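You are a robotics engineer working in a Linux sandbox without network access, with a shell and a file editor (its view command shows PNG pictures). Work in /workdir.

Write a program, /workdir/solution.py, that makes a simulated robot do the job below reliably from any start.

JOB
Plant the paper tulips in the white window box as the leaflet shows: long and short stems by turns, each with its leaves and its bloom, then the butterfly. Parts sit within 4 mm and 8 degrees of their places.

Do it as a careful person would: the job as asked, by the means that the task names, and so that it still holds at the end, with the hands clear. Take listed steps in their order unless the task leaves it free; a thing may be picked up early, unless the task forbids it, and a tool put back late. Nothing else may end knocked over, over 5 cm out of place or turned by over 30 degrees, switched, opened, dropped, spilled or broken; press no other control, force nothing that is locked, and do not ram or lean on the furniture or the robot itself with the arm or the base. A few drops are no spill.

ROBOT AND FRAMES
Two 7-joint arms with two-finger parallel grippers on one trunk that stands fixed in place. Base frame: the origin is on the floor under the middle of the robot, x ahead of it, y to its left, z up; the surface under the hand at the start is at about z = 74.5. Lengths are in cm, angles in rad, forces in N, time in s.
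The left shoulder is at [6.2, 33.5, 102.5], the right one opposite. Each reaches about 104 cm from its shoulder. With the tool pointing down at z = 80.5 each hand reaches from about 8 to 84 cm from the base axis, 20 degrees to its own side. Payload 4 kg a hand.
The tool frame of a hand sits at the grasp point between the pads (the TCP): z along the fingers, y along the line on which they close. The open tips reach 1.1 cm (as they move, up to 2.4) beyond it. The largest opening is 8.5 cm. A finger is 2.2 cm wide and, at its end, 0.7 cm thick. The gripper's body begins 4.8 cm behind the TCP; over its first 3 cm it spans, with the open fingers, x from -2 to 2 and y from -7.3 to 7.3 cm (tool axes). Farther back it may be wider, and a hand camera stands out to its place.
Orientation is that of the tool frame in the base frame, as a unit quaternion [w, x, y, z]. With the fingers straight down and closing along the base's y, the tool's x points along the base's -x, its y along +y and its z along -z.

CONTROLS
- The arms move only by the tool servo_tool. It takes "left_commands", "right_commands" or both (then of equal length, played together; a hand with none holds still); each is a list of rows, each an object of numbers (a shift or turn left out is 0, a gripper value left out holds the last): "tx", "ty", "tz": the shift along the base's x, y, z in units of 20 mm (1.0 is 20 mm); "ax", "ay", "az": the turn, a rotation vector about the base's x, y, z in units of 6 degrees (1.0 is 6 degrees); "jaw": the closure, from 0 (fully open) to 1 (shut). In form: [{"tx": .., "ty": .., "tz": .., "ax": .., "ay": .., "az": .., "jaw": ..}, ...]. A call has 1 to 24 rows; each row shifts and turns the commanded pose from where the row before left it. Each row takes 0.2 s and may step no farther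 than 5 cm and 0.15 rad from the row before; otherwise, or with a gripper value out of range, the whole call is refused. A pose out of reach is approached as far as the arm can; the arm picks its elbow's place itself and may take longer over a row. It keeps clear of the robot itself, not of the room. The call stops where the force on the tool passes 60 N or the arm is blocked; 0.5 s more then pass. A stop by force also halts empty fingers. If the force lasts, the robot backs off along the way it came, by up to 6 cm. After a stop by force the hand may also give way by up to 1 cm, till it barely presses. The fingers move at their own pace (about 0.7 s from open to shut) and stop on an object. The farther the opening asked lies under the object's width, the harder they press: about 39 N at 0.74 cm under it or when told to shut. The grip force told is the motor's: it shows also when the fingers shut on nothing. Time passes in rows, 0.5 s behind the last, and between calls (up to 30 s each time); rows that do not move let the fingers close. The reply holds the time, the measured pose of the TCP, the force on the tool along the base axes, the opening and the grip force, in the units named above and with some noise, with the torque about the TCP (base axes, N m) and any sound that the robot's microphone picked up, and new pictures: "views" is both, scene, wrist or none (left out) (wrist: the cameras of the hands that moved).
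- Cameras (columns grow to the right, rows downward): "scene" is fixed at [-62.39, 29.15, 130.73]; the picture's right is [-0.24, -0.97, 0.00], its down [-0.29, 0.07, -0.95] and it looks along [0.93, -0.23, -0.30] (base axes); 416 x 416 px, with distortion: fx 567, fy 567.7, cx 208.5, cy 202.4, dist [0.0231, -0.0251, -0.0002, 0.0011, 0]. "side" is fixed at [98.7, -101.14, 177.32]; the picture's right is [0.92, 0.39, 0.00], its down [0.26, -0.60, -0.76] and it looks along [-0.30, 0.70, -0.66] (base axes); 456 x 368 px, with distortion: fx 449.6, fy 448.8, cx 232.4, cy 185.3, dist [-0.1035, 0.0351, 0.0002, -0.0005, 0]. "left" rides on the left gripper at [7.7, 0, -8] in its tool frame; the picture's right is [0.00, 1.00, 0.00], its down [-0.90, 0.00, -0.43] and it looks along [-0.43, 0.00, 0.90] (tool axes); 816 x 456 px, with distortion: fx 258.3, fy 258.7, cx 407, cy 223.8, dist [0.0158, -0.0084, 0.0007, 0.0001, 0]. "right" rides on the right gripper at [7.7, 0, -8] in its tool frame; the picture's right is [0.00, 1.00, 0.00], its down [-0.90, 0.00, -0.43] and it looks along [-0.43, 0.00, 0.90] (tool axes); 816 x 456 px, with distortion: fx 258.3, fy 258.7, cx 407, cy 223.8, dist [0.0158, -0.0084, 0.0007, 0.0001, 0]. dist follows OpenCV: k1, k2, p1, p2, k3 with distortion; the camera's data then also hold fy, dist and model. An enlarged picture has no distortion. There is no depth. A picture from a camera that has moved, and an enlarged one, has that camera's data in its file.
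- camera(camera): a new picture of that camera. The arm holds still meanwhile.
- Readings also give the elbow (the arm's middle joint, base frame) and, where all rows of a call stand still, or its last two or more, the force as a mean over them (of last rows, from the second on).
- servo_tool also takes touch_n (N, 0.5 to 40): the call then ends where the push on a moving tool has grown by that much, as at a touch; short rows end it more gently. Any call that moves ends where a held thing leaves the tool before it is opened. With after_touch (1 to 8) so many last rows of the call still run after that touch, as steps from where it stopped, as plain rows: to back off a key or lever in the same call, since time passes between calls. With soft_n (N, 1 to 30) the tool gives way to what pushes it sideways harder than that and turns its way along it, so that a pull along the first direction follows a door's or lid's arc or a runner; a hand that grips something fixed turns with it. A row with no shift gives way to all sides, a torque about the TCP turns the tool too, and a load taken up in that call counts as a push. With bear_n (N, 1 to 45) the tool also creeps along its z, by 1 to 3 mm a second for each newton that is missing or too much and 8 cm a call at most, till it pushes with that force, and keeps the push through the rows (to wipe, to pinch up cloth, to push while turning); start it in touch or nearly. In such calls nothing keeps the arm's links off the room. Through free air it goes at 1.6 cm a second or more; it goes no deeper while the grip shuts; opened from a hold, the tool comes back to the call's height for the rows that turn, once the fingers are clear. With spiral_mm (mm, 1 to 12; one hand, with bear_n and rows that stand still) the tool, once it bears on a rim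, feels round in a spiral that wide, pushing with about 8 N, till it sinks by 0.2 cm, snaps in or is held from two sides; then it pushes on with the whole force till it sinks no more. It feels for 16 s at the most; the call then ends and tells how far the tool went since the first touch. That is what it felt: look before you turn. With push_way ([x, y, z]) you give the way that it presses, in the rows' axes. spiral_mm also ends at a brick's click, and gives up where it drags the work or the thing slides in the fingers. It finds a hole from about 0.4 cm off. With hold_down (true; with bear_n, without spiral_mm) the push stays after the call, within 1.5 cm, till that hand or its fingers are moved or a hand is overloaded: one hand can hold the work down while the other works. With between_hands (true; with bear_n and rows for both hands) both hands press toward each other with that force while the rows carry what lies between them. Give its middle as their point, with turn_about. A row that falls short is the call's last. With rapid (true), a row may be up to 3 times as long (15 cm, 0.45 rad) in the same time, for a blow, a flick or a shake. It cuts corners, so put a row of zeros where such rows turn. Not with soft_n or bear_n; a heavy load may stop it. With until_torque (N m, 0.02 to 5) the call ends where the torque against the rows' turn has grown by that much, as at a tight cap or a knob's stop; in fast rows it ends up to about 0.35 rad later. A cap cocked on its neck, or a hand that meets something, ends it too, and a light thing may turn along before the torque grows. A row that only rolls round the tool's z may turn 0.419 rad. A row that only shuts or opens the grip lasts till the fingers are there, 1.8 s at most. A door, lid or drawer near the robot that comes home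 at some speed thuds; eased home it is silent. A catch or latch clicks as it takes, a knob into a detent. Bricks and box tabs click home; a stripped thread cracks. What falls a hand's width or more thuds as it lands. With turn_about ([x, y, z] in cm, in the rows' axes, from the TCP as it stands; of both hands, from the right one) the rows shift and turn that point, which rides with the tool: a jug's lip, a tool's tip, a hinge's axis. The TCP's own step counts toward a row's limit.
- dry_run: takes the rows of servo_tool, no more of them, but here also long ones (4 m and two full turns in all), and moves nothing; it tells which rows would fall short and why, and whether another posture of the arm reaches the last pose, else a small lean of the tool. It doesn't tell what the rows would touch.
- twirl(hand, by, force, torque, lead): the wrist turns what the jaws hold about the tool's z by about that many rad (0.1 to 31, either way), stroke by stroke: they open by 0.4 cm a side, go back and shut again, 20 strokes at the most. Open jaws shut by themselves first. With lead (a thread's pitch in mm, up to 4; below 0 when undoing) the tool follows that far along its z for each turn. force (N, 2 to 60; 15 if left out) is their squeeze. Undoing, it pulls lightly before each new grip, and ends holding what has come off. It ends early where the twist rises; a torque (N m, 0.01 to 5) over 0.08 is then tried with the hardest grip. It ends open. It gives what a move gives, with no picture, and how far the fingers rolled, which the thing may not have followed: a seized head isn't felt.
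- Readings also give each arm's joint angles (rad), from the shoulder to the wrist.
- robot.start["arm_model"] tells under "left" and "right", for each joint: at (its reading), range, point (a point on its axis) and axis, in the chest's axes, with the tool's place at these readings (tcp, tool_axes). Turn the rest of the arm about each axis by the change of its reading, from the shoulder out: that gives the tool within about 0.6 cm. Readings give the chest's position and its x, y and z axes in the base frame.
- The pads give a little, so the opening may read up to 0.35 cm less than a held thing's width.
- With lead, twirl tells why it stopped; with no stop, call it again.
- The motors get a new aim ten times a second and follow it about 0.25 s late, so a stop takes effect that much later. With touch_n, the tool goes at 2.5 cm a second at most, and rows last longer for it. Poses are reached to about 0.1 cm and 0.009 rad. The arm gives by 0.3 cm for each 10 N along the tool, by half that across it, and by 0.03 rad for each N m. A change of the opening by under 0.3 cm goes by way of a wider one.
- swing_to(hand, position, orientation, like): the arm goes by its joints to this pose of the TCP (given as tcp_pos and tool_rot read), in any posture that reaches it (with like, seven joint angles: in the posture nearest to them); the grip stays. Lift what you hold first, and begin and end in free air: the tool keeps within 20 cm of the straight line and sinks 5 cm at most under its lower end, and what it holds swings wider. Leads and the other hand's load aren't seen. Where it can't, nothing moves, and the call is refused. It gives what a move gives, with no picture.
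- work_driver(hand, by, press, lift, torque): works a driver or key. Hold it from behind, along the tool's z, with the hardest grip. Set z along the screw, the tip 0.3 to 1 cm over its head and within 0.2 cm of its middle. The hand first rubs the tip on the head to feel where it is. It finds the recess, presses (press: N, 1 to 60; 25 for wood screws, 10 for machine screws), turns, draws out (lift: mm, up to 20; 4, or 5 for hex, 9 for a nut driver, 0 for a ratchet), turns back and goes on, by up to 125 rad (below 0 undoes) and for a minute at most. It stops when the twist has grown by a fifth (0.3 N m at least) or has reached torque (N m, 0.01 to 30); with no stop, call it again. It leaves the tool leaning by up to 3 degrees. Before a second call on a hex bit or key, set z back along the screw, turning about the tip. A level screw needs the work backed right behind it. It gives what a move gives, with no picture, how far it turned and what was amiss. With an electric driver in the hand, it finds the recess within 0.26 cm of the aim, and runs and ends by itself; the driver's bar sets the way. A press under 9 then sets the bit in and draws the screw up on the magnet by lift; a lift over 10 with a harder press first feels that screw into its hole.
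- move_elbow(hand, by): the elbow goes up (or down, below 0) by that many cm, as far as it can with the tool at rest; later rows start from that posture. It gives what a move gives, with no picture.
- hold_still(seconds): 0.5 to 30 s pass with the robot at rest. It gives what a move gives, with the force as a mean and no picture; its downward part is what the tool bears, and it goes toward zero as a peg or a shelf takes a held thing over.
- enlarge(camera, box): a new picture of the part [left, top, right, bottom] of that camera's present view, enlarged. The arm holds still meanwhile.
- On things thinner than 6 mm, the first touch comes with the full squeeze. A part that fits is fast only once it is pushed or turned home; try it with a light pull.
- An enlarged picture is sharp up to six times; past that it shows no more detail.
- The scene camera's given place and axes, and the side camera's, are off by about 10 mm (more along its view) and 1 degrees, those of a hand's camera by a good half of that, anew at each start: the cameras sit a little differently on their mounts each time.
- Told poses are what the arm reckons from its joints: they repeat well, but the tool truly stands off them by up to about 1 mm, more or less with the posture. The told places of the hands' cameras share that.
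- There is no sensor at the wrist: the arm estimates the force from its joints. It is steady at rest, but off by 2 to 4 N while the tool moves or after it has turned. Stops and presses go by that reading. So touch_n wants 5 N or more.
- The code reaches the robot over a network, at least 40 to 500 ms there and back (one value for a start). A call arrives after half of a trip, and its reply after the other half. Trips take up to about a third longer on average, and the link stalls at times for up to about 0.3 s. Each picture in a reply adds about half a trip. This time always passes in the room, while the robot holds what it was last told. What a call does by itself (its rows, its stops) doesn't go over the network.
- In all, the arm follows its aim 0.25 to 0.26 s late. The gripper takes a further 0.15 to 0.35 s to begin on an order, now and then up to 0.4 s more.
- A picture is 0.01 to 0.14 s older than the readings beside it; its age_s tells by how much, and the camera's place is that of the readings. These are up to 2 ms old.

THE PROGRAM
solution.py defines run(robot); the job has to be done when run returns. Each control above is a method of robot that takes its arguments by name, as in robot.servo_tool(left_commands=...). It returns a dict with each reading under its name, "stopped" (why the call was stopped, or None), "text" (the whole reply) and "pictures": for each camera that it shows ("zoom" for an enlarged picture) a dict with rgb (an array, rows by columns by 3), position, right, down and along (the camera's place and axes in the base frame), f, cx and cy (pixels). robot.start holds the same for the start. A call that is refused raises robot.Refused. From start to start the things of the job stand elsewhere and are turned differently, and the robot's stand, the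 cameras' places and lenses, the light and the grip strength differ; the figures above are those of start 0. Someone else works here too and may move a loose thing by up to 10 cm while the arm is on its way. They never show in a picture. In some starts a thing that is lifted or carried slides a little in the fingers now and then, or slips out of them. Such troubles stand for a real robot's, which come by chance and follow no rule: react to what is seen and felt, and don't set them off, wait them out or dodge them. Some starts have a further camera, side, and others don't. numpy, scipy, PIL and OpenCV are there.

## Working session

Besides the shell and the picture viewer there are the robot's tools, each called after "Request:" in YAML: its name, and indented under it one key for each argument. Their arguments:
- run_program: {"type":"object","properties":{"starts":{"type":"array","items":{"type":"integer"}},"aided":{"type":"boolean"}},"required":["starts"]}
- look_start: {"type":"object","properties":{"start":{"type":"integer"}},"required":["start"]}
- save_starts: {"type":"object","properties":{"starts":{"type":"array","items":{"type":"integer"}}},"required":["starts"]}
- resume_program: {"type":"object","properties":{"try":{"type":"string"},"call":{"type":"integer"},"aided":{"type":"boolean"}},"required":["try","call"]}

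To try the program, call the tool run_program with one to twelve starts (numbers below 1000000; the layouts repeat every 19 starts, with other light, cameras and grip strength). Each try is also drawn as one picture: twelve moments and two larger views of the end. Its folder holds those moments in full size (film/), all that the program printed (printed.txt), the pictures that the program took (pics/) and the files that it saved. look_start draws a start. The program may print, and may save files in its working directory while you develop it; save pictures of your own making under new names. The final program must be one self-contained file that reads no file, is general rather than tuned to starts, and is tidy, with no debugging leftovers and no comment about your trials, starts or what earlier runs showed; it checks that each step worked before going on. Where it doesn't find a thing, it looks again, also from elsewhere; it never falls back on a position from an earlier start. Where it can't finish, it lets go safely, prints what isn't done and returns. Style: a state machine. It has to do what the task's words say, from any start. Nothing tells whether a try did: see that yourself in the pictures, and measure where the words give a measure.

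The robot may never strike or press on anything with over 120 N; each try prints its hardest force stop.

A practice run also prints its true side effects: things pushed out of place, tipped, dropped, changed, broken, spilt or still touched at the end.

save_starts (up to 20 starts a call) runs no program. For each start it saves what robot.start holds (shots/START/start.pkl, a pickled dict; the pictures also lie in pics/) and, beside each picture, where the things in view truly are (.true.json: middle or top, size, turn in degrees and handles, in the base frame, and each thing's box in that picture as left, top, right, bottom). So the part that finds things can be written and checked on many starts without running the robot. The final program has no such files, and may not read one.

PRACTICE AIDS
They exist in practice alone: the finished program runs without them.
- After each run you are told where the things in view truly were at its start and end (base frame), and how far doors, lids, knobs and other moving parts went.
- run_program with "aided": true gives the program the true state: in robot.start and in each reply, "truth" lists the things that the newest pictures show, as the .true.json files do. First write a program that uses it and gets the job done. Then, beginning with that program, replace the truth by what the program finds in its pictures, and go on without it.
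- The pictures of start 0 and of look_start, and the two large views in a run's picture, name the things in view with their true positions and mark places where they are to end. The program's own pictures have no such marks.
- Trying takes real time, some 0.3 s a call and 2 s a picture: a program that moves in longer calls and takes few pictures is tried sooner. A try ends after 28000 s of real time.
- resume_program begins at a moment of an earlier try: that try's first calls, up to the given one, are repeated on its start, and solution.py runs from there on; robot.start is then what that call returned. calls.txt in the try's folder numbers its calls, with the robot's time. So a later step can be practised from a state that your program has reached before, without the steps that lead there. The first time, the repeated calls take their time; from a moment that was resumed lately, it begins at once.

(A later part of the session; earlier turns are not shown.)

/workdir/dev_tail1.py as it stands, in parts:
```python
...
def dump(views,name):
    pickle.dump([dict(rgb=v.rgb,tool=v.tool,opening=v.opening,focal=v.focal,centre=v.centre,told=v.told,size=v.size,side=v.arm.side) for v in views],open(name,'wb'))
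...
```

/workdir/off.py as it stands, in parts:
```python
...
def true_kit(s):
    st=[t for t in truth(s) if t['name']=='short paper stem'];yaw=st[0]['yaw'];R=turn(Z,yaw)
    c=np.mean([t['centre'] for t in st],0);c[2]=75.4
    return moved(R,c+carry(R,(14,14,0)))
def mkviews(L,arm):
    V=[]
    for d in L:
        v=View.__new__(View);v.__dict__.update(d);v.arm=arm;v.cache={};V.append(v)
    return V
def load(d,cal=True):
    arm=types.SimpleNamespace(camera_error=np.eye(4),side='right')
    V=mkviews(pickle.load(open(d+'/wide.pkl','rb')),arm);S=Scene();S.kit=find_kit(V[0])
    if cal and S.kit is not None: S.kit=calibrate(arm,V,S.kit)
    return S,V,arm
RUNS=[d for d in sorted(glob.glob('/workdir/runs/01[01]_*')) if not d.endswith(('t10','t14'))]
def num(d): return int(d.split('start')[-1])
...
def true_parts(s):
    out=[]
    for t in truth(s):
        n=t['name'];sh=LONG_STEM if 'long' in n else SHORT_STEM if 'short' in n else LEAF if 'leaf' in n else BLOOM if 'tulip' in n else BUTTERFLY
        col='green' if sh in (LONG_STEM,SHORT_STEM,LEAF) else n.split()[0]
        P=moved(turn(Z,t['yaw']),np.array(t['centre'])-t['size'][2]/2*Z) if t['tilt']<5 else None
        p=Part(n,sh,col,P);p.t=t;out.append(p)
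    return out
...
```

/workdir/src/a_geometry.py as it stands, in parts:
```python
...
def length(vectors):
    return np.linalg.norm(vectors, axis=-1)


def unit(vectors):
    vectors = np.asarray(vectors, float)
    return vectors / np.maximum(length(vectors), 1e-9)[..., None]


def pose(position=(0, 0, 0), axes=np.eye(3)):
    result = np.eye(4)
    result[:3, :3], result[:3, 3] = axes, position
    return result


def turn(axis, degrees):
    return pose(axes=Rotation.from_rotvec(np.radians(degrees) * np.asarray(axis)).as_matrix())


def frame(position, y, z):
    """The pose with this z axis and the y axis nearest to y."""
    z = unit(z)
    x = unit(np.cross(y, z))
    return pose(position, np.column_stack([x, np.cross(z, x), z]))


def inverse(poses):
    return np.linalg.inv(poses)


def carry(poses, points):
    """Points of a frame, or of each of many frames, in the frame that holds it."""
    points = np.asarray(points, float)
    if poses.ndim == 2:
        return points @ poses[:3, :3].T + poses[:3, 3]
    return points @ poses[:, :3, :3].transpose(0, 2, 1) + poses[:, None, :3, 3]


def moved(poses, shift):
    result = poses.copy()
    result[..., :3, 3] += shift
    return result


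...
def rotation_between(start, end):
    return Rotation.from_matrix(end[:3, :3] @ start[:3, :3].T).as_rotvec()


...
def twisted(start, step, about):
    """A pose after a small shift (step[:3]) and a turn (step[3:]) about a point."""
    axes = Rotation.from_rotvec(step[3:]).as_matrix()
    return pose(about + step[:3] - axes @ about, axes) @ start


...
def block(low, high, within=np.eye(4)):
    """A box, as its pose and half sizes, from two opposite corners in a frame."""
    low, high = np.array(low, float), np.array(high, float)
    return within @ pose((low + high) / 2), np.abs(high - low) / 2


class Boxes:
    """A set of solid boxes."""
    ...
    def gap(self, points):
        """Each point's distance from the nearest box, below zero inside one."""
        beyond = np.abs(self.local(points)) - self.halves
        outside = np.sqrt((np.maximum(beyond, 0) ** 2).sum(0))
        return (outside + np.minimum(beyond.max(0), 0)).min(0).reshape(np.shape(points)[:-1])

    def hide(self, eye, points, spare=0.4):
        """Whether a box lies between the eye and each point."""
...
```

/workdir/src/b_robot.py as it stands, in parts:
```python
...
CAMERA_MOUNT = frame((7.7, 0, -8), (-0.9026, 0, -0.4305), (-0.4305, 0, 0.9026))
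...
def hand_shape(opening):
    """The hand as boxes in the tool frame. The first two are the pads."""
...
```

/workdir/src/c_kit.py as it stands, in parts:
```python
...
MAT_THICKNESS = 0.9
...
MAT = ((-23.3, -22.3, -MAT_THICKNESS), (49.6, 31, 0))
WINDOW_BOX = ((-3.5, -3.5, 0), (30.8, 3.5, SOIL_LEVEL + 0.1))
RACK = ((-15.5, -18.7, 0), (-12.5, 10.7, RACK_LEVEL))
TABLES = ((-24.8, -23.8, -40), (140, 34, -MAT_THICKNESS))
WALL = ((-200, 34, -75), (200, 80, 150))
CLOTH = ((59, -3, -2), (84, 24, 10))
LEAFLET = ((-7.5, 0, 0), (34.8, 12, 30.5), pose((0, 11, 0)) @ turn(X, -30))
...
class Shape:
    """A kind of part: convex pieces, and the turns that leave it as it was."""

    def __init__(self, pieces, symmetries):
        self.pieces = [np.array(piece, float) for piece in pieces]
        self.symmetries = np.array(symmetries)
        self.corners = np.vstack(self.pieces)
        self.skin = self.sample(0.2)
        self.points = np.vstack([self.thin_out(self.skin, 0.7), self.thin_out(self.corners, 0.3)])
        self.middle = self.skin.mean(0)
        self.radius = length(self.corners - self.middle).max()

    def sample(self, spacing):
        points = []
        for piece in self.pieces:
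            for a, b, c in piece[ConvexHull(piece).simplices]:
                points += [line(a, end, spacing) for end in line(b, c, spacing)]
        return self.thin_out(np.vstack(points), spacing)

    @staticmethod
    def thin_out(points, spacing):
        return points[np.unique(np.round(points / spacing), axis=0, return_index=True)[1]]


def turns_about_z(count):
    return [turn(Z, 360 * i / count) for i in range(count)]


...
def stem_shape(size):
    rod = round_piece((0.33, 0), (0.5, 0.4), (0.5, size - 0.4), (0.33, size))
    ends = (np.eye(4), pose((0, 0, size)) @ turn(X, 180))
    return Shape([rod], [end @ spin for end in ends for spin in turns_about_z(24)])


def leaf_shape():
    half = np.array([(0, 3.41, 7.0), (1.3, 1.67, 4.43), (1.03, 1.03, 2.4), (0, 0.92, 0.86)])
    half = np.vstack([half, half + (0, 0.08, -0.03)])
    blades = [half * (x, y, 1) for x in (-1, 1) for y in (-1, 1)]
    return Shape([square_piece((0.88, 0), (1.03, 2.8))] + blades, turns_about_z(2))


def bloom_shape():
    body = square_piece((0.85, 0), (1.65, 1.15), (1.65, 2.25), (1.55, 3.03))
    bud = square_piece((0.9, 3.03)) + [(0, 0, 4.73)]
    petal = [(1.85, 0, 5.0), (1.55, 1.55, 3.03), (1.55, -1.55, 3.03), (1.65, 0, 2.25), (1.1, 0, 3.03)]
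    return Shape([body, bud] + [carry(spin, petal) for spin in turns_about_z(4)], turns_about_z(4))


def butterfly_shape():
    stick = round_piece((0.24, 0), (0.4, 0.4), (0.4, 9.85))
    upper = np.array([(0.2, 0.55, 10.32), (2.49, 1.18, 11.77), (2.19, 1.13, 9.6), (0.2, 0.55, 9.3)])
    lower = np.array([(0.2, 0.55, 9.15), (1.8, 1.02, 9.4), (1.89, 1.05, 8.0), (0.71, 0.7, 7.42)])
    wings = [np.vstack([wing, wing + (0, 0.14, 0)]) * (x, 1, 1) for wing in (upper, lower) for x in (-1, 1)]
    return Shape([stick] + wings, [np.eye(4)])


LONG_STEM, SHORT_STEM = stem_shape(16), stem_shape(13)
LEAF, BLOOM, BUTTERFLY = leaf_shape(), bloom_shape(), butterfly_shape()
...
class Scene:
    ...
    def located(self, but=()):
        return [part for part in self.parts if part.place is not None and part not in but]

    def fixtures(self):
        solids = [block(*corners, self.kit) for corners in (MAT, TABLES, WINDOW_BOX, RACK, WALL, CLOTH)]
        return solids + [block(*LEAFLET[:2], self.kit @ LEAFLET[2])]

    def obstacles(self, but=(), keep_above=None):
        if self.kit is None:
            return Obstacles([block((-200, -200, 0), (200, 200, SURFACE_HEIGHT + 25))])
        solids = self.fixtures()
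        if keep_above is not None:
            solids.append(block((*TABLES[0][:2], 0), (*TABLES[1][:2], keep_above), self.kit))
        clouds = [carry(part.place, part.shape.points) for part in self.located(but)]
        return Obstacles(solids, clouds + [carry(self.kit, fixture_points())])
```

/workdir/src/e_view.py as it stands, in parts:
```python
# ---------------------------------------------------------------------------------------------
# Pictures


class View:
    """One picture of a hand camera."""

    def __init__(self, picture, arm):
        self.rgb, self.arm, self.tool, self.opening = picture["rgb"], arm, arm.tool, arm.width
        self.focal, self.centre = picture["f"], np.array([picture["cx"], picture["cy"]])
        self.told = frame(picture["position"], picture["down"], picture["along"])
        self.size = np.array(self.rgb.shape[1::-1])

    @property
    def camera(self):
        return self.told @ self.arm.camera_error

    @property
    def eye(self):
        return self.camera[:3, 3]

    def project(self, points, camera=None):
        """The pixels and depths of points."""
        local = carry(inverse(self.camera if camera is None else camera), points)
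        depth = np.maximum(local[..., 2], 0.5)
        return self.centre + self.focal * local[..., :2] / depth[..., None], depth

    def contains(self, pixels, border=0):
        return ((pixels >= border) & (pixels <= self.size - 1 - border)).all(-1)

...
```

View /workdir/tmp/a.png

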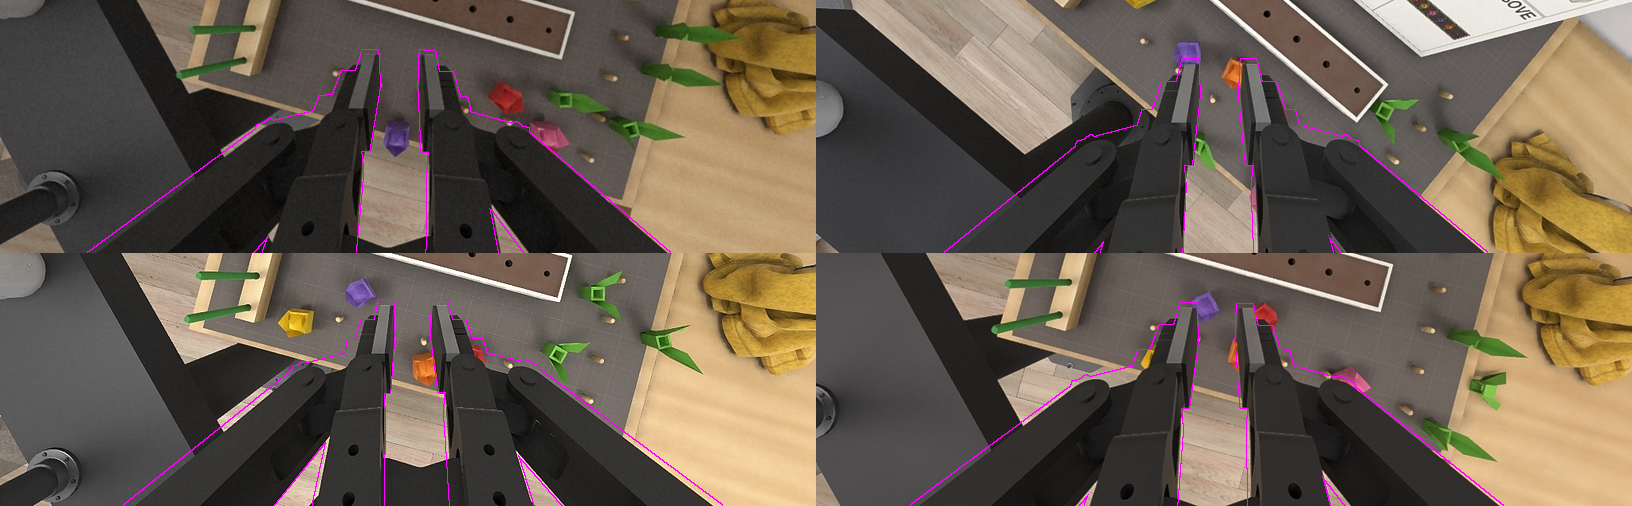

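```bash
cd /workdir && python - <<'E'
import re
s=open('src/e_view.py').read()
s=s.replace('''# Pictures


class View:
    """One picture of a hand camera."""

    def __init__(self, picture, arm):
        self.rgb, self.arm, self.tool, self.opening = picture["rgb"], arm, arm.tool, arm.width
        self.focal, self.centre = picture["f"], np.array([picture["cx"], picture["cy"]])
        self.told = frame(picture["position"], picture["down"], picture["along"])
        self.size = np.array(self.rgb.shape[1::-1])
''','''# Pictures

# The range of hue in degrees, of saturation, and the least brightness.
COLOURS = {
    "red": (-8, 11, 0.5, 1, 0), "orange": (11, 33, 0.55, 1, 0), "yellow": (35, 65, 0.58, 1, 0),
    "green": (70, 150, 0.25, 1, 0), "blue": (178, 225, 0.35, 1, 0), "purple": (245, 295, 0.25, 1, 0),
    "pink": (300, 352, 0.25, 1, 0), "wood": (24, 50, 0.18, 0.5, 0.45),
}


class View:
    """One picture of a hand camera."""

    def __init__(self, picture, arm):
        self.rgb, self.arm, self.opening = picture["rgb"], arm, arm.width
        self.focal, self.centre = picture["f"], np.array([picture["cx"], picture["cy"]])
        self.told = frame(picture["position"], picture["down"], picture["along"])
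        self.size = np.array(self.rgb.shape[1::-1])
        self.masks = {}

    @property
    def tool(self):
        return self.told @ inverse(CAMERA_MOUNT)
''')
s=s.rstrip('\n')+'''

    def mask(self, colour):
        """Which pixels have this colour."""
        if not self.masks:
            smooth = cv2.GaussianBlur(self.rgb.astype(np.float32) / 255, (0, 0), 0.5)
            hue, saturation, value = cv2.split(cv2.cvtColor(smooth, cv2.COLOR_RGB2HSV))
            for name, (first, last, palest, fullest, darkest) in COLOURS.items():
                self.masks[name] = (((hue - first) % 360 < last - first) & (saturation * value > 0.06)
                                    & (saturation > palest) & (saturation <= fullest) & (value > darkest))
        return self.masks[colour]

    def read(self, image, pixels):
        """An image's values at the nearest pixels."""
        columns, rows = np.moveaxis(np.clip(np.round(pixels), 0, self.size - 1).astype(int), -1, 0)
        return image[rows, columns]

    def shows(self, points, screens):
        """Whether points lie in the picture, with neither the hand nor a screen before them."""
        to_tool = inverse(self.tool)
        by_hand = hand_shape(round(self.opening, 1)).hide(carry(to_tool, self.eye), carry(to_tool, points), 0.1)
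        pixels, depth = self.project(points)
        return self.contains(pixels, 3) & (depth > 3) & ~by_hand & ~screens.hide(self.eye, points, 0.15)

    def hull(self, points):
        """The indices of the points that span their convex outline, in turn, and their pixels."""
        pixels = self.project(points)[0]
        order = cv2.convexHull(pixels.astype(np.float32), returnPoints=False).ravel()
        return order, pixels[order]

    def cover(self, parts):
        """The pixels that these parts cover or nearly touch."""
        image = np.zeros(self.rgb.shape[:2], np.uint8)
        for part in parts:
            if self.project(part.middle)[1] > part.shape.radius:
                for piece in part.shape.pieces:
                    cv2.fillConvexPoly(image, np.round(self.hull(carry(part.place, piece))[1]).astype(np.int32), 1)
        return cv2.dilate(image, np.ones((5, 5), np.uint8)) > 0

    def edge_offsets(self, pixels, normals, colour, reach):
        """How far along each normal the colour's nearest outer edge lies, in pixels; inf without one."""
        steps = np.arange(-int(reach) - 2, int(reach) + 3)
        inside = self.read(self.mask(colour), pixels[:, None] + steps[:, None] * normals[:, None])
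        leaving = inside[:, :-2] & ~inside[:, 1:-1] & ~inside[:, 2:]
        nearest = np.where(leaving, np.abs(steps[:-2] + 0.5), np.inf).argmin(1)
        rough = steps[nearest] + 0.5
        span = np.arange(-2.25, 2.3, 0.5)
        across = (pixels[:, None] + (rough[:, None] + span)[..., None] * normals[:, None]).astype(np.float32)
        profile = cv2.remap(self.rgb, across[..., 0], across[..., 1], cv2.INTER_LINEAR).astype(float)
        profile -= profile[:, -1:]
        share = (profile * profile[:, :1]).sum(-1) / ((profile[:, :1] ** 2).sum(-1) + 1)
        fine = np.clip(0.5 * np.clip(share, 0, 1).sum(1) - 2.5, -1.2, 1.2)
        return np.where(leaving.any(1), rough + fine, np.inf)
'''
open('src/e_view.py','w').write(s)

s=open('src/c_kit.py').read()
s=s.replace('''TABLES = ((-24.8, -23.8, -40), (140, 34, -MAT_THICKNESS))
''','''TABLE = ((-24.8, -23.8, -40), (52.2, 34, -MAT_THICKNESS))
NEXT_TABLE = ((52.2, -44, -40), (140, 34, -2.9))
CHEST = ((-20, -47, 0), (17, 47, 74.5))
''')
s=s.replace('''        solids = [block(*corners, self.kit) for corners in (MAT, TABLES, WINDOW_BOX, RACK, WALL, CLOTH)]
        return solids + [block(*LEAFLET[:2], self.kit @ LEAFLET[2])]
''','''        """The fixed things as boxes, the mat first."""
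        solids = [block(*corners, self.kit) for corners in (MAT, TABLE, NEXT_TABLE, WINDOW_BOX, RACK, WALL, CLOTH)]
        return solids + [block(*LEAFLET[:2], self.kit @ LEAFLET[2]), block(*CHEST)]

    def screens(self):
        """The fixed things that can hide a part."""
        solids = self.fixtures()
        return Boxes([solids[1], *solids[3:]])
''')
s=s.replace("solids.append(block((*TABLES[0][:2], 0), (*TABLES[1][:2], keep_above), self.kit))","solids.append(block((*TABLE[0][:2], 0), (*NEXT_TABLE[1][:2], keep_above), self.kit))")
open('src/c_kit.py','w').write(s)
s=open('off.py').read()
s=s.replace("v.__dict__.update(d);v.arm=arm;v.cache={}","v.__dict__.update({k:x for k,x in d.items() if k!='tool'});v.arm=arm;v.masks={}")
open('off.py','w').write(s)
E
cat > src/g_fit.py <<'E'
# ---------------------------------------------------------------------------------------------
# Fitting a part's shape to pictures


def outline(view, shape, place):
    """Points on the shape's outline in a view, their outward normals, and the piece of each."""
    scale = view.focal / view.project(carry(place, shape.middle))[1]
    points, normals, owners, hulls = [], [], [], []
    for index, piece in enumerate(shape.pieces):
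        corners = carry(place, piece)
        order, pixels = view.hull(corners)
        sides = np.roll(pixels, -1, 0) - pixels
        outward = unit(sides[:, ::-1] * (1, -1))
        ends = np.cumsum(length(sides))
        marks = np.linspace(0, ends[-1], int(np.clip(ends[-1] / scale / 0.25, 4, 200)), endpoint=False) + 0.01
        side = np.minimum(np.searchsorted(ends, marks), len(ends) - 1)
        left = ((ends[side] - marks) / (length(sides)[side] + 1e-9))[:, None]
        points.append(left * corners[order[side]] + (1 - left) * corners[np.roll(order, -1)[side]])
        normals.append(outward[side])
        owners.append(np.full(len(side), index))
        hulls.append((outward, (outward * pixels).sum(1)))
    points, normals, owners = map(np.concatenate, (points, normals, owners))
    beyond = view.project(points)[0] + 1.5 * normals
    free = np.all([(beyond @ outward.T - limits).max(1) > 0 for outward, limits in hulls], axis=0)
    return points[free], normals[free], owners[free]


class Sight:
    """What one view can tell of one part."""

    def __init__(self, view, part, place, scene):
        self.view, self.part, self.screens = view, part, scene.screens()
        depth = view.project(carry(place, part.shape.middle))[1]
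        self.clutter = view.cover(other for other in scene.located(but=[part])
                                  if other.colour == part.colour or view.project(other.middle)[1] < depth)

    def edges(self, place, reach):
        """The outline's points that show, their normals, the offsets in cm of the edges seen beside
        them, the blur of these in cm, and the share of the outline that shows."""
        view, part = self.view, self.part
        points, normals, owners = outline(view, part.shape, place)
        pixels, depth = view.project(points)
        shown = view.shows(points, self.screens) & ~view.read(self.clutter, pixels)
        points, normals, owners, pixels, depth = (v[shown] for v in (points, normals, owners, pixels, depth))
        scale, offsets = view.focal / depth, np.full(len(points), np.inf)
        wooden = (owners == 0) & (part.shape is BUTTERFLY)
        for colour, some in (("wood", wooden), (part.colour, ~wooden)):
            if some.any():
                offsets[some] = view.edge_offsets(pixels[some], normals[some], colour, reach * scale.mean())
        return points, normals, offsets / scale, 0.25 / scale + 0.002 * depth + 0.01, shown.sum() / max(len(shown), 1)

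    def agreement(self, place):
        """The share of the outline that shows, and the share of that which lies on an edge."""
        _, _, offsets, blur, shown = self.edges(place, 0.4)
        return shown, (np.abs(offsets) < 0.05 + 1.5 * blur).sum() / max(len(offsets), 1)

    def equations(self, place, reach, within):
        """Weighted rows that tie a small motion, in the frame within, to the edges."""
        points, normals, offsets, blur, _ = self.edges(place, reach)
        found = np.isfinite(offsets)
        points, normals, offsets, blur = (v[found] for v in (points, normals, offsets, blur))
        local = carry(inverse(self.view.camera), points)
        ways = np.c_[normals, -(normals * local[:, :2]).sum(1) / local[:, 2]] @ self.view.camera[:3, :3].T
        ways = ways @ within[:3, :3]
        weights = 0.35 / blur / (1 + (offsets / np.maximum(0.4 * reach, 2 * blur)) ** 2)
        return np.c_[ways, np.cross(carry(inverse(within), points), ways), offsets] * weights[:, None]


@dataclass
class Guess:
    """An expected place, with the spread of its shifts (cm) and turns (degrees) in some frame."""
    place: np.ndarray
    within: np.ndarray
    spread: tuple = (2, 2, 2, 40, 40, 40)


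def fit_place(sights, guess, start=None, reaches=(0.8, 0.6, 0.45, 0.3, 0.2, 0.15, 0.15)):
    """The place at which a part's outline best lies on the edges in all the views."""
    place = guess.place if start is None else start
    stiffness = 1 / np.r_[guess.spread[:3], np.radians(guess.spread[3:])]
    for reach in reaches:
        within = place @ inverse(guess.place) @ guess.within
        change = inverse(guess.within) @ within
        stray = np.r_[change[:3, 3], rotation_between(np.eye(4), change)]
        rows = np.vstack([np.c_[np.diag(stiffness), -stray * stiffness], np.diag([2, 2, 2, 6, 6, 6, 0])[:6],
                          *(sight.equations(place, reach, within) for sight in sights)])
        step = np.linalg.lstsq(rows[:, :6], rows[:, 6], rcond=None)[0]
        place = within @ twisted(np.eye(4), step, np.zeros(3)) @ inverse(within) @ place
    return place


def free_guess(part, place):
    return Guess(place, pose(carry(place, part.shape.middle)))


def witnesses(sights, place):
    """The sights that confirm a place, and a score that counts those against it too."""
    shown, agreed = np.array([sight.agreement(place) for sight in sights]).reshape(-1, 2).T
    confirming = [sight for sight, good in zip(sights, (shown > 0.25) & (agreed > 0.6)) if good]
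    return confirming, (shown * (agreed - 0.5)).sum()


def spread_of(views, point):
    """The widest angle between the lines of sight to a point, in degrees."""
    rays = unit([view.eye - point for view in views]).reshape(-1, 3)
    return np.degrees(np.arccos(np.clip((rays @ rays.T).min(initial=1), -1, 1)))


# ---------------------------------------------------------------------------------------------
# Searching for parts

CELL = 0.5
SEARCH_LOW, SEARCH_HIGH = np.array([-30, -28, -3.5]), np.array([66, 32, 22])


@lru_cache(maxsize=None)
def all_turns():
    """Orientations about 20 degrees apart, and the upright ones more closely."""
    turns = [turn(Z, yaw) for yaw in range(0, 360, 10)]
    for tilt in range(18, 181, 18):
        for heading in np.linspace(0, 360, max(1, round(18 * np.sin(np.radians(tilt)))), endpoint=False):
            turns += [turn(Z, heading) @ turn(Y, tilt) @ turn(Z, spin) for spin in range(0, 360, 18)]
    return np.array(turns)


class ColourHull:
    """Where in space a colour can be, by all of some views."""

    def __init__(self, views, colours, kit, screens):
        self.views, self.kit, self.screens = views, kit, screens
        self.outside, self.masked = [], []
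        for view in views:
            own = np.any([view.mask(colour) for colour in colours], axis=0)
            self.outside.append(cv2.distanceTransform((~own).astype(np.uint8), cv2.DIST_L2, 3))
            others = np.any([view.mask(name) for name in COLOURS if name not in (*colours, "wood")], axis=0)
            self.masked.append(cv2.dilate(others.astype(np.uint8), np.ones((3, 3), np.uint8)) > 0)

    def cells(self, low, high):
        return carry(self.kit, np.moveaxis(np.mgrid[tuple(slice(a, b, CELL) for a, b in zip(low, high))], 0, -1))

    def misses(self, points, mind_screens=True):
        """How far each view has each point outside the colour, in cm; nan where it cannot tell."""
        result = []
        for view, outside, masked in zip(self.views, self.outside, self.masked):
            pixels, depth = view.project(points)
            miss = view.read(outside, pixels) * depth / view.focal
            known = view.contains(pixels) & (depth > 3)
            if mind_screens:
                known &= view.shows(points, self.screens) & ~(view.read(masked, pixels) & (miss > 0))
            result.append(np.where(known, miss, np.nan).astype(np.float32))
        return np.array(result)

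    def lumps(self):
        """The connected groups of cells that have the colour in two views or more and lack it in none."""
        cells = self.cells(SEARCH_LOW, SEARCH_HIGH)
        inside = (self.misses(cells, mind_screens=False) < 0.2).sum(0) >= 2
        misses = self.misses(cells[inside])
        votes = (misses < 0.2).sum(0)
        inside[inside] = (votes >= 2) & ((misses > 0.4).sum(0) <= votes // 5) & (self.screens.gap(cells[inside]) > 0.3)
        labels, count = ndimage.label(inside, np.ones((3, 3, 3)))
        points, labels = cells[inside], labels[inside]
        return sorted((points[labels == i + 1] for i in range(count)), key=len, reverse=True)

    def places(self, shape, lump, count):
        """Different places for a shape round a lump, at which it best keeps within the colour."""
        local = carry(inverse(self.kit), lump[::len(lump) // 250 + 1])
        low = local.min(0) - np.ceil(length(shape.corners - shape.core).max()) - 1
        cells = self.cells(low, local.max(0) + local.min(0) - low)
        misses = np.minimum(self.misses(cells.reshape(-1, 3)), 1.0)
        doubt = (np.nansum(misses, 0) + 0.3) / (np.isfinite(misses).sum(0) + 1)
        probes = shape.points[::len(shape.points) // 50 + 1] - shape.core
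        strides = np.array([cells.shape[1] * cells.shape[2], cells.shape[2], 1])
        offsets = np.round(carry(all_turns(), probes) / CELL).astype(int) @ strides
        cost = np.array([doubt[origin + offsets].mean(1) for origin in np.round((local - low) / CELL).astype(int) @ strides])
        found = []
        for best in np.argsort(cost.min(0))[:300]:
            place = self.kit @ moved(all_turns()[best], local[cost[:, best].argmin()]) @ pose(-shape.core)
            if all(shape.distance(place, other) > 1.2 for other in found):
                found.append(place)
            if len(found) == count:
                break
        return found
E
python - <<'E'
s=open('/workdir/src/c_kit.py').read()
s=s.replace('''    """A kind of part: convex pieces, and the turns that leave it as it was."""

    def __init__(self, pieces, symmetries):
        self.pieces = [np.array(piece, float) for piece in pieces]
        self.symmetries = np.array(symmetries)
''','''    """A kind of part: convex pieces, the turns that leave it as it was, and a point in its thick."""

    def __init__(self, pieces, symmetries, core):
        self.pieces = [np.array(piece, float) for piece in pieces]
        self.symmetries, self.core = np.array(symmetries), np.array(core)
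''')
s=s.replace('''        self.points = np.vstack([self.thin_out(self.skin, 0.7), self.thin_out(self.corners, 0.3)])
''','''        self.points = self.thin_out(np.vstack([self.corners, self.skin]), 0.55)
''')
s=s.replace('''        return points[np.unique(np.round(points / spacing), axis=0, return_index=True)[1]]
''','''        """Some of the points, earlier ones by choice, with none of the rest farther than the spacing."""
        kept, tree = np.ones(len(points), bool), cKDTree(points)
        for i, point in enumerate(points):
            if kept[i]:
                kept[tree.query_ball_point(point, spacing)] = False
                kept[i] = True
        return points[kept]

    def distance(self, first, second):
        """How far the shape's corners are apart at two places, at most, with its symmetries allowed for."""
        return length(carry(first @ self.symmetries, self.corners) - carry(second, self.corners)).max(1).min()
''')
s=s.replace("for spin in turns_about_z(24)])","for spin in turns_about_z(24)], (0, 0, size / 2))")
s=s.replace("+ blades, turns_about_z(2))","+ blades, turns_about_z(2), (0, 0, 1.5))")
s=s.replace("for spin in turns_about_z(4)], turns_about_z(4))","for spin in turns_about_z(4)], turns_about_z(4), (0, 0, 2.2))")
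s=s.replace("[np.eye(4)])\n","[np.eye(4)], (0.9, 0.8, 9.9))\n")
open('/workdir/src/c_kit.py','w').write(s)
E
cat > t2.py <<'E'
exec(open('off.py').read())
print([len(s.points) for s in (LONG_STEM,SHORT_STEM,LEAF,BLOOM,BUTTERFLY)])
for d in RUNS[:3]:
    S,V,arm=load(d);s=num(d);TP=true_parts(s)
    off=S.kit@inverse(true_kit(s))
    S.parts=[p for p in TP if p.place is not None]
    for p in S.parts: p.place=off@p.place
    print(d)
    for p in S.parts:
        t0=time.time()
        si=[Sight(v,p,p.place,S) for v in V]
        P=fit_place(si,free_guess(p,p.place))
        w,sc=witnesses(si,P)
        D=inverse(p.place)@P
        print('%-20s'%p.name,D[:3,3],np.degrees(rotation_between(np.eye(4),D)),len(w),round(sc,2),np.array([x.agreement(P)[1] for x in si]),round(time.time()-t0,2))
E
python t2.py
```

```text
[106, 85, 110, 141, 87]
/workdir/runs/010_start0
long paper stem      [-0.04 -0.02 -0.04] [-0.06  0.39 -7.44] 8 2.71 [1.   0.93 1.   1.   1.   0.99 0.99 0.   0.99] 0.56
paper leaf pair      [-0.01 -0.12  0.04] [-0.8   0.51  0.93] 7 2.6 [0.84 0.88 0.   0.86 1.   0.95 0.91 0.88 0.91] 0.22
red paper tulip      [ 0.01 -0.    0.06] [ 0.8  -0.18  0.16] 7 2.7 [0.99 0.93 0.93 0.96 1.   0.96 0.95 0.   0.98] 0.16
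short paper stem     [0.02 0.02 0.04] [-0.07  0.29 -9.08] 5 1.87 [0.   0.93 0.98 1.   1.   0.99 0.   0.   0.94] 0.08
paper leaf pair      [ 0.01 -0.01  0.08] [-0.04  0.22  0.06] 8 2.58 [0.89 0.9  0.   0.9  0.88 0.84 0.87 0.85 0.96] 0.14
yellow paper tulip   [-0.02  0.04  0.03] [ 0.63 -0.25  0.96] 5 1.9 [0.   0.99 0.97 0.   0.97 0.95 0.   0.   0.86] 0.15
long paper stem      [-0.07  0.06 -0.07] [0.07 0.36 6.38] 8 2.99 [1.   0.96 0.96 1.   1.   1.   1.   0.   0.99] 0.1
paper leaf pair      [-0.06  0.04  0.03] [0.19 0.1  0.27] 8 3.13 [0.84 0.93 0.   0.93 0.93 0.86 0.85 0.9  0.91] 0.16
pink paper tulip     [-0.01 -0.08  0.06] [-0.72  0.01 -0.36] 6 2.56 [0.97 0.92 0.   0.92 0.   1.   0.93 0.98 0.97] 0.18
short paper stem     [-0.09 -0.01 -0.01] [-0.03  0.34 -0.52] 8 2.8 [1.   1.   1.   1.   1.   0.98 1.   0.   0.97] 0.1
paper leaf pair      [ 0.06 -0.09  0.13] [-0.62 -0.33 -0.57] 8 3.04 [0.89 0.   0.98 0.87 0.96 0.95 0.94 0.92 0.86] 0.19
purple paper tulip   [ 0.04 -0.03  0.05] [ 0.16 -0.92 -0.01] 5 2.4 [0.97 0.95 0.   0.98 0.   1.   0.9  0.   0.94] 0.2
long paper stem      [-0.04 -0.03 -0.08] [-0.02  0.17 -3.64] 8 3.1 [0.99 0.98 0.93 1.   1.   1.   1.   0.   0.99] 0.13
paper leaf pair      [-0.02 -0.01  0.02] [ 0.16  0.15 -0.79] 8 2.94 [0.9  1.   0.   0.92 0.93 0.88 0.84 0.9  0.9 ] 0.21
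orange paper tulip   [-0.05  0.04  0.03] [0.42 0.22 0.31] 6 2.19 [0.98 0.96 0.   0.   0.94 1.   0.96 0.   0.96] 0.21
/workdir/runs/010_start3
long paper stem      [-0.01 -0.09 -0.07] [ 0.02 -0.02  1.61] 8 3.18 [1.   1.   0.98 1.   1.   1.   0.99 1.   0.98] 0.63
paper leaf pair      [ 0.01 -0.04 -0.  ] [-0.38  0.27  0.06] 5 2.13 [0.9  0.92 0.   0.   0.   0.92 0.   0.93 0.96] 0.15
red paper tulip      [-0.04 -0.04 -0.02] [-0.16  0.42  0.55] 6 2.66 [0.   0.98 0.   0.   0.97 0.99 1.   0.98 1.  ] 0.17
short paper stem     [ 0.06  0.02 -0.04] [ 0.02 -0.15 -7.49] 7 2.77 [1.   1.   0.98 1.   1.   1.   0.97 1.   0.98] 0.12
paper leaf pair      [0.01 0.03 0.05] [-0.06 -0.1   0.3 ] 9 3.15 [0.92 0.91 0.97 0.94 1.   0.97 0.9  0.94 0.79] 0.18
yellow paper tulip   [0.07 0.04 0.07] [ 0.24 -0.6   0.78] 9 3.73 [0.97 0.91 0.98 0.99 0.99 0.94 0.94 0.95 0.89] 0.2
long paper stem      [-0.01  0.01 -0.02] [-0.01  0.05  2.99] 8 3.18 [0.99 1.   0.99 1.   1.   1.   0.99 1.   0.99] 0.13
paper leaf pair      [ 0.02 -0.   -0.05] [-0.23  0.7  -0.47] 1 0.46 [0.   1.   0.   0.   0.   0.   1.   0.91 0.86] 0.18
pink paper tulip     [ 0.03 -0.02  0.01] [ 0.03 -0.14  0.05] 6 2.13 [0.   0.95 0.   1.   0.96 0.96 1.   0.97 0.94] 0.18
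short paper stem     [ 0.08  0.02 -0.05] [-0.01 -0.34  5.35] 8 3.07 [1.   0.95 0.98 1.   1.   1.   0.98 1.   0.99] 0.12
paper leaf pair      [-0.02 -0.07  0.03] [-0.57 -0.3  -0.44] 7 2.29 [0.9  0.   0.   0.88 0.96 0.89 0.94 0.94 0.89] 0.15
purple paper tulip   [0.01 0.07 0.02] [0.73 0.32 0.45] 8 3.47 [0.96 0.9  1.   1.   1.   0.97 0.97 0.98 0.93] 0.15
long paper stem      [-0.03  0.02 -0.05] [ 0.01  0.07 -3.62] 9 3.03 [1.   0.98 0.99 1.   1.   1.   0.99 1.   0.99] 0.1
paper leaf pair      [-0.05  0.03  0.02] [ 0.37  0.18 -0.51] 7 2.67 [0.8  0.95 0.   0.89 0.   0.91 0.93 0.95 0.88] 0.2
orange paper tulip   [0.07 0.02 0.04] [ 0.89 -0.67  0.63] 8 3.51 [0.95 0.96 0.71 1.   0.99 0.98 0.96 0.96 0.94] 0.18
/workdir/runs/011_start1
long paper stem      [0.03 0.05 0.02] [ -0.02   0.15 -10.95] 7 2.6 [1.   0.94 0.99 1.   0.99 1.   1.   1.   0.  ] 0.5
paper leaf pair      [ 0.04 -0.06 -0.  ] [ 0.17 -0.68  0.61] 5 2.11 [0.93 0.93 0.   0.91 1.   0.81 0.96 1.   0.88] 0.22
red paper tulip      [-0.03  0.04 -0.05] [0.32 0.38 0.11] 5 1.62 [0.95 0.97 0.   0.   0.88 0.93 0.94 0.   0.  ] 0.17
short paper stem     [-0.11  0.01  0.02] [ 0.01  0.33 -0.51] 6 2.35 [1.   1.   1.   0.99 1.   1.   0.   0.   0.  ] 0.1
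paper leaf pair      [ 0.04 -0.04  0.05] [-0.06 -0.73 -0.12] 8 2.94 [0.85 0.81 0.   0.85 0.98 0.88 0.85 0.93 0.82] 0.2
yellow paper tulip   [-0.07  0.02  0.01] [ 0.38 -0.22  1.  ] 6 2.05 [0.93 0.76 0.65 0.95 1.   0.93 1.   1.   0.  ] 0.18
long paper stem      [ 0.03 -0.03 -0.03] [-0.02 -0.1   5.28] 7 2.7 [1.   0.96 0.99 1.   1.   1.   0.99 1.   0.  ] 0.12
paper leaf pair      [-0.05 -0.02  0.03] [-0.05  0.04 -0.61] 8 2.96 [0.83 0.89 0.84 0.97 0.87 0.97 0.84 0.78 0.92] 0.19
pink paper tulip     [0.04 0.   0.02] [0.61 0.35 0.76] 5 1.83 [0.97 0.97 0.   0.   0.94 0.   1.   0.86 1.  ] 0.18
short paper stem     [-0.  0.  0.] [ 0.01  0.15 -1.58] 7 2.51 [1.   0.95 0.98 1.   1.   1.   1.   0.   0.  ] 0.11
paper leaf pair      [0.05 0.07 0.09] [ 0.23 -0.69 -0.05] 9 3.4 [0.91 0.89 0.98 0.9  0.94 0.92 0.92 0.91 0.8 ] 0.2
purple paper tulip   [-0.02  0.   -0.05] [-0.4   0.58 -0.27] 7 3.28 [0.96 0.91 1.   0.9  0.99 1.   1.   0.97 0.  ] 0.2
long paper stem      [-0.03  0.07 -0.06] [ 0.07  0.   -4.38] 7 2.72 [1.   0.98 0.99 0.99 0.99 1.   1.   0.   0.  ] 0.12
paper leaf pair      [0.04 0.05 0.09] [ 0.88 -1.12 -0.57] 7 2.85 [0.85 0.   0.91 0.96 0.93 0.95 0.89 0.88 0.93] 0.2
orange paper tulip   [-0.02  0.11 -0.02] [ 1.07 -0.21  1.46] 5 1.91 [0.95 0.98 0.91 0.97 0.96 1.   0.   0.   0.  ] 0.19
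```

```bash
cd /workdir && python - <<'E'
s=open('src/g_fit.py').read()
i=s.index('def free_guess')
s=s[:i]+'''def free_guess(part, place):
    return Guess(place, pose(carry(place, part.shape.middle)))


def witnesses(sights, place):
    """The views that confirm a place, and how many more points of the outlines agree than disagree."""
    tallies = [sight.tally(place) for sight in sights]
    views = [sight.view for sight, tally in zip(sights, tallies) if tally.confirms]
    return views, sum(tally.agreeing - tally.failing for tally in tallies)


def spread_of(views, point):
    """The widest angle between the lines of sight to a point, in degrees."""
    rays = unit(np.reshape([view.eye - point for view in views], (-1, 3)))
    return np.degrees(np.arccos(np.clip((rays @ rays.T).min(initial=1), -1, 1)))


# ---------------------------------------------------------------------------------------------
# Searching for parts

CELL = 0.5
SEARCH_CORNER, SEARCH_CELLS = np.array([-33, -31, -4.5]), np.array([204, 132, 60])


@lru_cache(maxsize=None)
def all_turns():
    """Orientations about 18 degrees apart, and the upright ones more closely."""
    turns = [turn(Z, yaw) for yaw in range(0, 360, 10)]
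    for tilt in range(18, 181, 18):
        for heading in np.linspace(0, 360, max(1, round(18 * np.sin(np.radians(tilt)))), endpoint=False):
            turns += [turn(Z, heading) @ turn(Y, tilt) @ turn(Z, spin) for spin in range(0, 360, 18)]
    return np.array(turns)


class ColourHull:
    """The cells of space that have a colour in two views or more, and lack it in hardly any."""

    def __init__(self, views, colour, scene):
        self.views, self.screens, self.grid = views, scene.screens(), scene.kit @ pose(SEARCH_CORNER)
        coarse = np.argwhere(np.ones(SEARCH_CELLS // 3)) * 3 + 1
        near = self.holds(self.misses(coarse, colour), 1.2).reshape(SEARCH_CELLS // 3)
        cells = np.argwhere(np.kron(ndimage.binary_dilation(near, iterations=2), np.ones((3, 3, 3), bool)))
        misses = self.misses(cells, colour)
        self.doubt = np.ones(SEARCH_CELLS, np.float32)
        self.doubt[tuple(cells.T)] = (np.nansum(np.minimum(misses, 1), 0) + 0.3) / (np.isfinite(misses).sum(0) + 1)
        cells = cells[self.holds(misses, 0)]
        self.cells = cells[self.screens.gap(self.points(cells)) > 0.4]

    def points(self, cells):
        return carry(self.grid, CELL * cells)

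    def misses(self, cells, colour):
        """How far each view has each cell outside the colour, in cm; nan where it cannot tell."""
        result = np.full((len(self.views), len(cells)), np.nan, np.float32)
        for row, view in zip(result, self.views):
            outside = cv2.distanceTransform((~view.mask(colour)).astype(np.uint8), cv2.DIST_L2, 3)
            others = np.any([view.mask(name) for name in COLOURS if name not in (colour, "wood")], axis=0)
            others = ndimage.binary_dilation(others) & (outside > 0)
            for first in range(0, len(cells), 8000):
                points = self.points(cells[first:first + 8000])
                pixels, depth = view.project(points)
                known = view.shows(points, self.screens) & ~view.read(others, pixels)
                row[first:first + 8000][known] = (view.read(outside, pixels) * depth / view.focal)[known]
        return result

    @staticmethod
    def holds(misses, slack):
        votes = (misses < 0.2 + slack).sum(0)
        return (votes >= 2) & ((misses > 0.4 + slack).sum(0) <= votes // 5)

    def take_lump(self, known):
        """The largest connected group of cells that no known part accounts for; None if there is none."""
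        for part in known:
            skin = cKDTree(carry(part.place, part.shape.skin))
            self.cells = self.cells[skin.query(self.points(self.cells), distance_upper_bound=1.2)[0] > 1.2]
        filled = np.zeros(SEARCH_CELLS, bool)
        filled[tuple(self.cells.T)] = True
        labels = ndimage.label(filled, np.ones((3, 3, 3)))[0][tuple(self.cells.T)]
        largest = labels == np.bincount(labels, minlength=1).argmax()
        return self.cells[largest] if largest.sum() >= 12 else None

    def discard(self, lump):
        self.cells = self.cells[cKDTree(lump).query(self.cells)[0] > 0]

    def places(self, shape, lump, count):
        """Different places for a shape in a lump, at which it best keeps within the colour."""
        origins = lump[np.argsort(self.doubt[tuple(lump.T)], kind="stable")[:600]]
        probes = shape.points[::len(shape.points) // 40] - shape.core
        strides = np.array(self.doubt.strides) // self.doubt.itemsize
        offsets = np.round(carry(all_turns(), probes) / CELL).astype(int) @ strides
        cost = np.array([self.doubt.take(origin + offsets, mode="clip").mean(1) for origin in origins @ strides])
        found = []
        for best in np.argsort(cost.min(0))[:300]:
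            place = self.grid @ moved(all_turns()[best], CELL * origins[cost[:, best].argmin()]) @ pose(-shape.core)
            if len(found) < count and all(shape.distance(place, other) > 1.5 for other in found):
                found.append(place)
        return found


def best_match(part, starts, views, scene):
    """The best confirmed fit from these starts: its score, place and confirming views."""
    best = (0, None, [])
    for start in starts:
        sights = [Sight(view, part, start, scene) for view in views]
        place = fit_place(sights, free_guess(part, start))
        confirming, score = witnesses(sights, place)
        sunk = Boxes(scene.fixtures()[:3]).gap(carry(place, part.shape.corners)).min() < -0.5
        if score > best[0] and not sunk and spread_of(confirming, carry(place, part.shape.middle)) > 12:
            best = (score, place, confirming)
    return best


def search(scene, views):
    """Locates those missing parts that show in two or more of the views."""
    for colour in dict.fromkeys(part.colour for part in scene.missing()):
        hull = ColourHull(views, colour, scene)
        while kinds := list({part.name: part for part in scene.missing() if part.colour == colour}.values()):
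            lump = hull.take_lump(scene.located())
            if lump is None:
                break
            matches = [best_match(part, hull.places(part.shape, lump, 4), views, scene) for part in kinds]
            best = int(np.argmax([score for score, _, _ in matches]))
            _, kinds[best].place, kinds[best].views = matches[best]
            if kinds[best].place is None:
                hull.discard(lump)
'''
s=s.replace('''    def agreement(self, place):
        """The share of the outline that shows, and the share of that which lies on an edge."""
        _, _, offsets, blur, shown = self.edges(place, 0.4)
        return shown, (np.abs(offsets) < 0.05 + 1.5 * blur).sum() / max(len(offsets), 1)
''','''    def tally(self, place, slack=0.05):
        _, _, offsets, blur, shown = self.edges(place, 0.4 + slack)
        agreeing = int((np.abs(offsets) < slack + 1.5 * blur).sum())
        return Tally(agreeing, len(offsets) - agreeing, shown)
''')
s=s.replace('''class Sight:
''','''@dataclass
class Tally:
    """How many points of an outline lie on an edge, how many do not, and what share of it shows."""
    agreeing: int
    failing: int
    shown: float

    @property
    def confirms(self):
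        return self.shown > 0.2 and self.agreeing > 1.5 * self.failing

    @property
    def refutes(self):
        return self.shown > 0.3 and self.agreeing < 0.7 * self.failing


class Sight:
''')
open('src/g_fit.py','w').write(s)
s=open('src/c_kit.py').read()
s=s.replace('''    def fixtures(self):''','''    def missing(self):
        return [part for part in self.parts if part.place is None]

    def fixtures(self):''')
open('src/c_kit.py','w').write(s)
E
cat > t2.py <<'E'
exec(open('off.py').read())
import resource
for d in RUNS[int(sys.argv[1])::2]:
    S,V,arm=load(d);s=num(d);TP=true_parts(s)
    off=S.kit@inverse(true_kit(s));t0=time.process_time()
    search(S,V)
    print(d,round(time.process_time()-t0,1),'missing',[p.name for p in S.missing()],resource.getrusage(0).ru_maxrss//1024)
    out=[]
    for p in S.located():
        c=carry(p.place,(p.shape.corners.min(0)+p.shape.corners.max(0))/2)
        q=min((q for q in TP if q.shape is p.shape),key=lambda q:length(carry(off,q.t['centre'])-c))
        e=length(carry(off,q.t['centre'])-c);tl=np.degrees(np.arccos(p.place[2,2]))
        if e>.2 or q.place is None or len(p.views)<4 or q.shape.distance(p.place,off@q.place)>.35: print('   ',p.name,round(e,2),'tilt',round(tl),q.t['tilt'],len(p.views),'low %.2f'%carry(inverse(S.kit)@p.place,p.shape.corners)[:,2].min())
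    pickle.dump((S.kit,[p.place for p in S.parts]),open(f'tmp/found{s}.pkl','wb'))
E
export OMP_NUM_THREADS=1; python t2.py 0 > tmp/o0 & python t2.py 1 > tmp/o1; wait; cat tmp/o0 tmp/o1
```

```text
/workdir/runs/010_start0 25.7 missing ['long stem', 'butterfly'] 182
    long stem 5.06 tilt 180 0 8 low -0.57
    short stem 5.72 tilt 179 0 8 low 2.77
    short stem 10.39 tilt 179 0 8 low 2.79
/workdir/runs/011_start1 20.2 missing ['butterfly'] 209
    long stem 9.98 tilt 180 0 6 low -0.50
    long stem 4.98 tilt 180 0 7 low -0.58
    short stem 15.3 tilt 179 0 7 low 2.83
    short stem 10.4 tilt 179 0 7 low 2.84
/workdir/runs/011_start16 20.0 missing ['butterfly'] 209
    long stem 4.98 tilt 0 0 5 low -0.03
    long stem 10.04 tilt 1 0 5 low -1.19
    short stem 15.3 tilt 179 0 7 low 2.80
    short stem 10.43 tilt 179 0 7 low 2.87
/workdir/runs/011_start2 23.9 missing ['butterfly'] 209
    long stem 5.08 tilt 180 0 7 low -0.73
    long stem 10.03 tilt 180 0 6 low -0.50
    short stem 15.26 tilt 179 0 7 low 2.80
    short stem 10.38 tilt 179 0 7 low 2.81
/workdir/runs/011_start8 20.4 missing ['butterfly'] 214
    long stem 4.97 tilt 180 0 5 low -0.51
    long stem 10.01 tilt 180 0 5 low -1.15
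    short stem 10.39 tilt 179 0 6 low 2.84
    short stem 15.26 tilt 179 0 7 low 2.80
    leaf pair 0.23 tilt 1 0 8 low 0.21
    leaf pair 0.1 tilt 107 107 8 low -2.35
    yellow bloom 0.23 tilt 2 0 5 low 0.18
    pink bloom 0.25 tilt 2 0 7 low 0.19
    purple bloom 0.21 tilt 1 0 5 low 0.16
/workdir/runs/010_start3 29.7 missing ['leaf pair', 'butterfly'] 181
    long stem 5.14 tilt 180 0 8 low -0.77
    short stem 5.74 tilt 1 0 9 low 2.79
/workdir/runs/011_start13 21.5 missing ['butterfly'] 212
    long stem 5.03 tilt 180 0 5 low -0.65
    long stem 0.06 tilt 3 3 7 low -0.04
    long stem 0.04 tilt 3 3 6 low 0.00
    short stem 5.8 tilt 1 0 6 low 2.87
    leaf pair 0.1 tilt 108 108 7 low -2.47
/workdir/runs/011_start17 22.5 missing ['butterfly'] 212
    long stem 4.98 tilt 180 0 7 low -0.75
    long stem 9.92 tilt 180 0 5 low -0.50
    short stem 15.32 tilt 179 0 7 low 2.83
    short stem 10.43 tilt 179 0 7 low 2.85
/workdir/runs/011_start7 27.0 missing ['long stem', 'butterfly'] 212
    long stem 10.0 tilt 180 0 5 low -0.59
    short stem 10.43 tilt 180 0 6 low 2.88
    short stem 15.31 tilt 180 0 7 low 2.88
    leaf pair 0.15 tilt 3 0 7 low -0.09
    pink bloom 0.29 tilt 5 0 8 low 0.13
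/workdir/runs/011_start9 24.8 missing ['butterfly'] 212
    long stem 10.08 tilt 0 0 5 low -1.38
    long stem 4.98 tilt 180 0 5 low -0.15
    short stem 10.43 tilt 179 0 6 low 2.81
    short stem 15.34 tilt 179 0 7 low 2.82
    leaf pair 0.13 tilt 106 106 7 low -2.48
```

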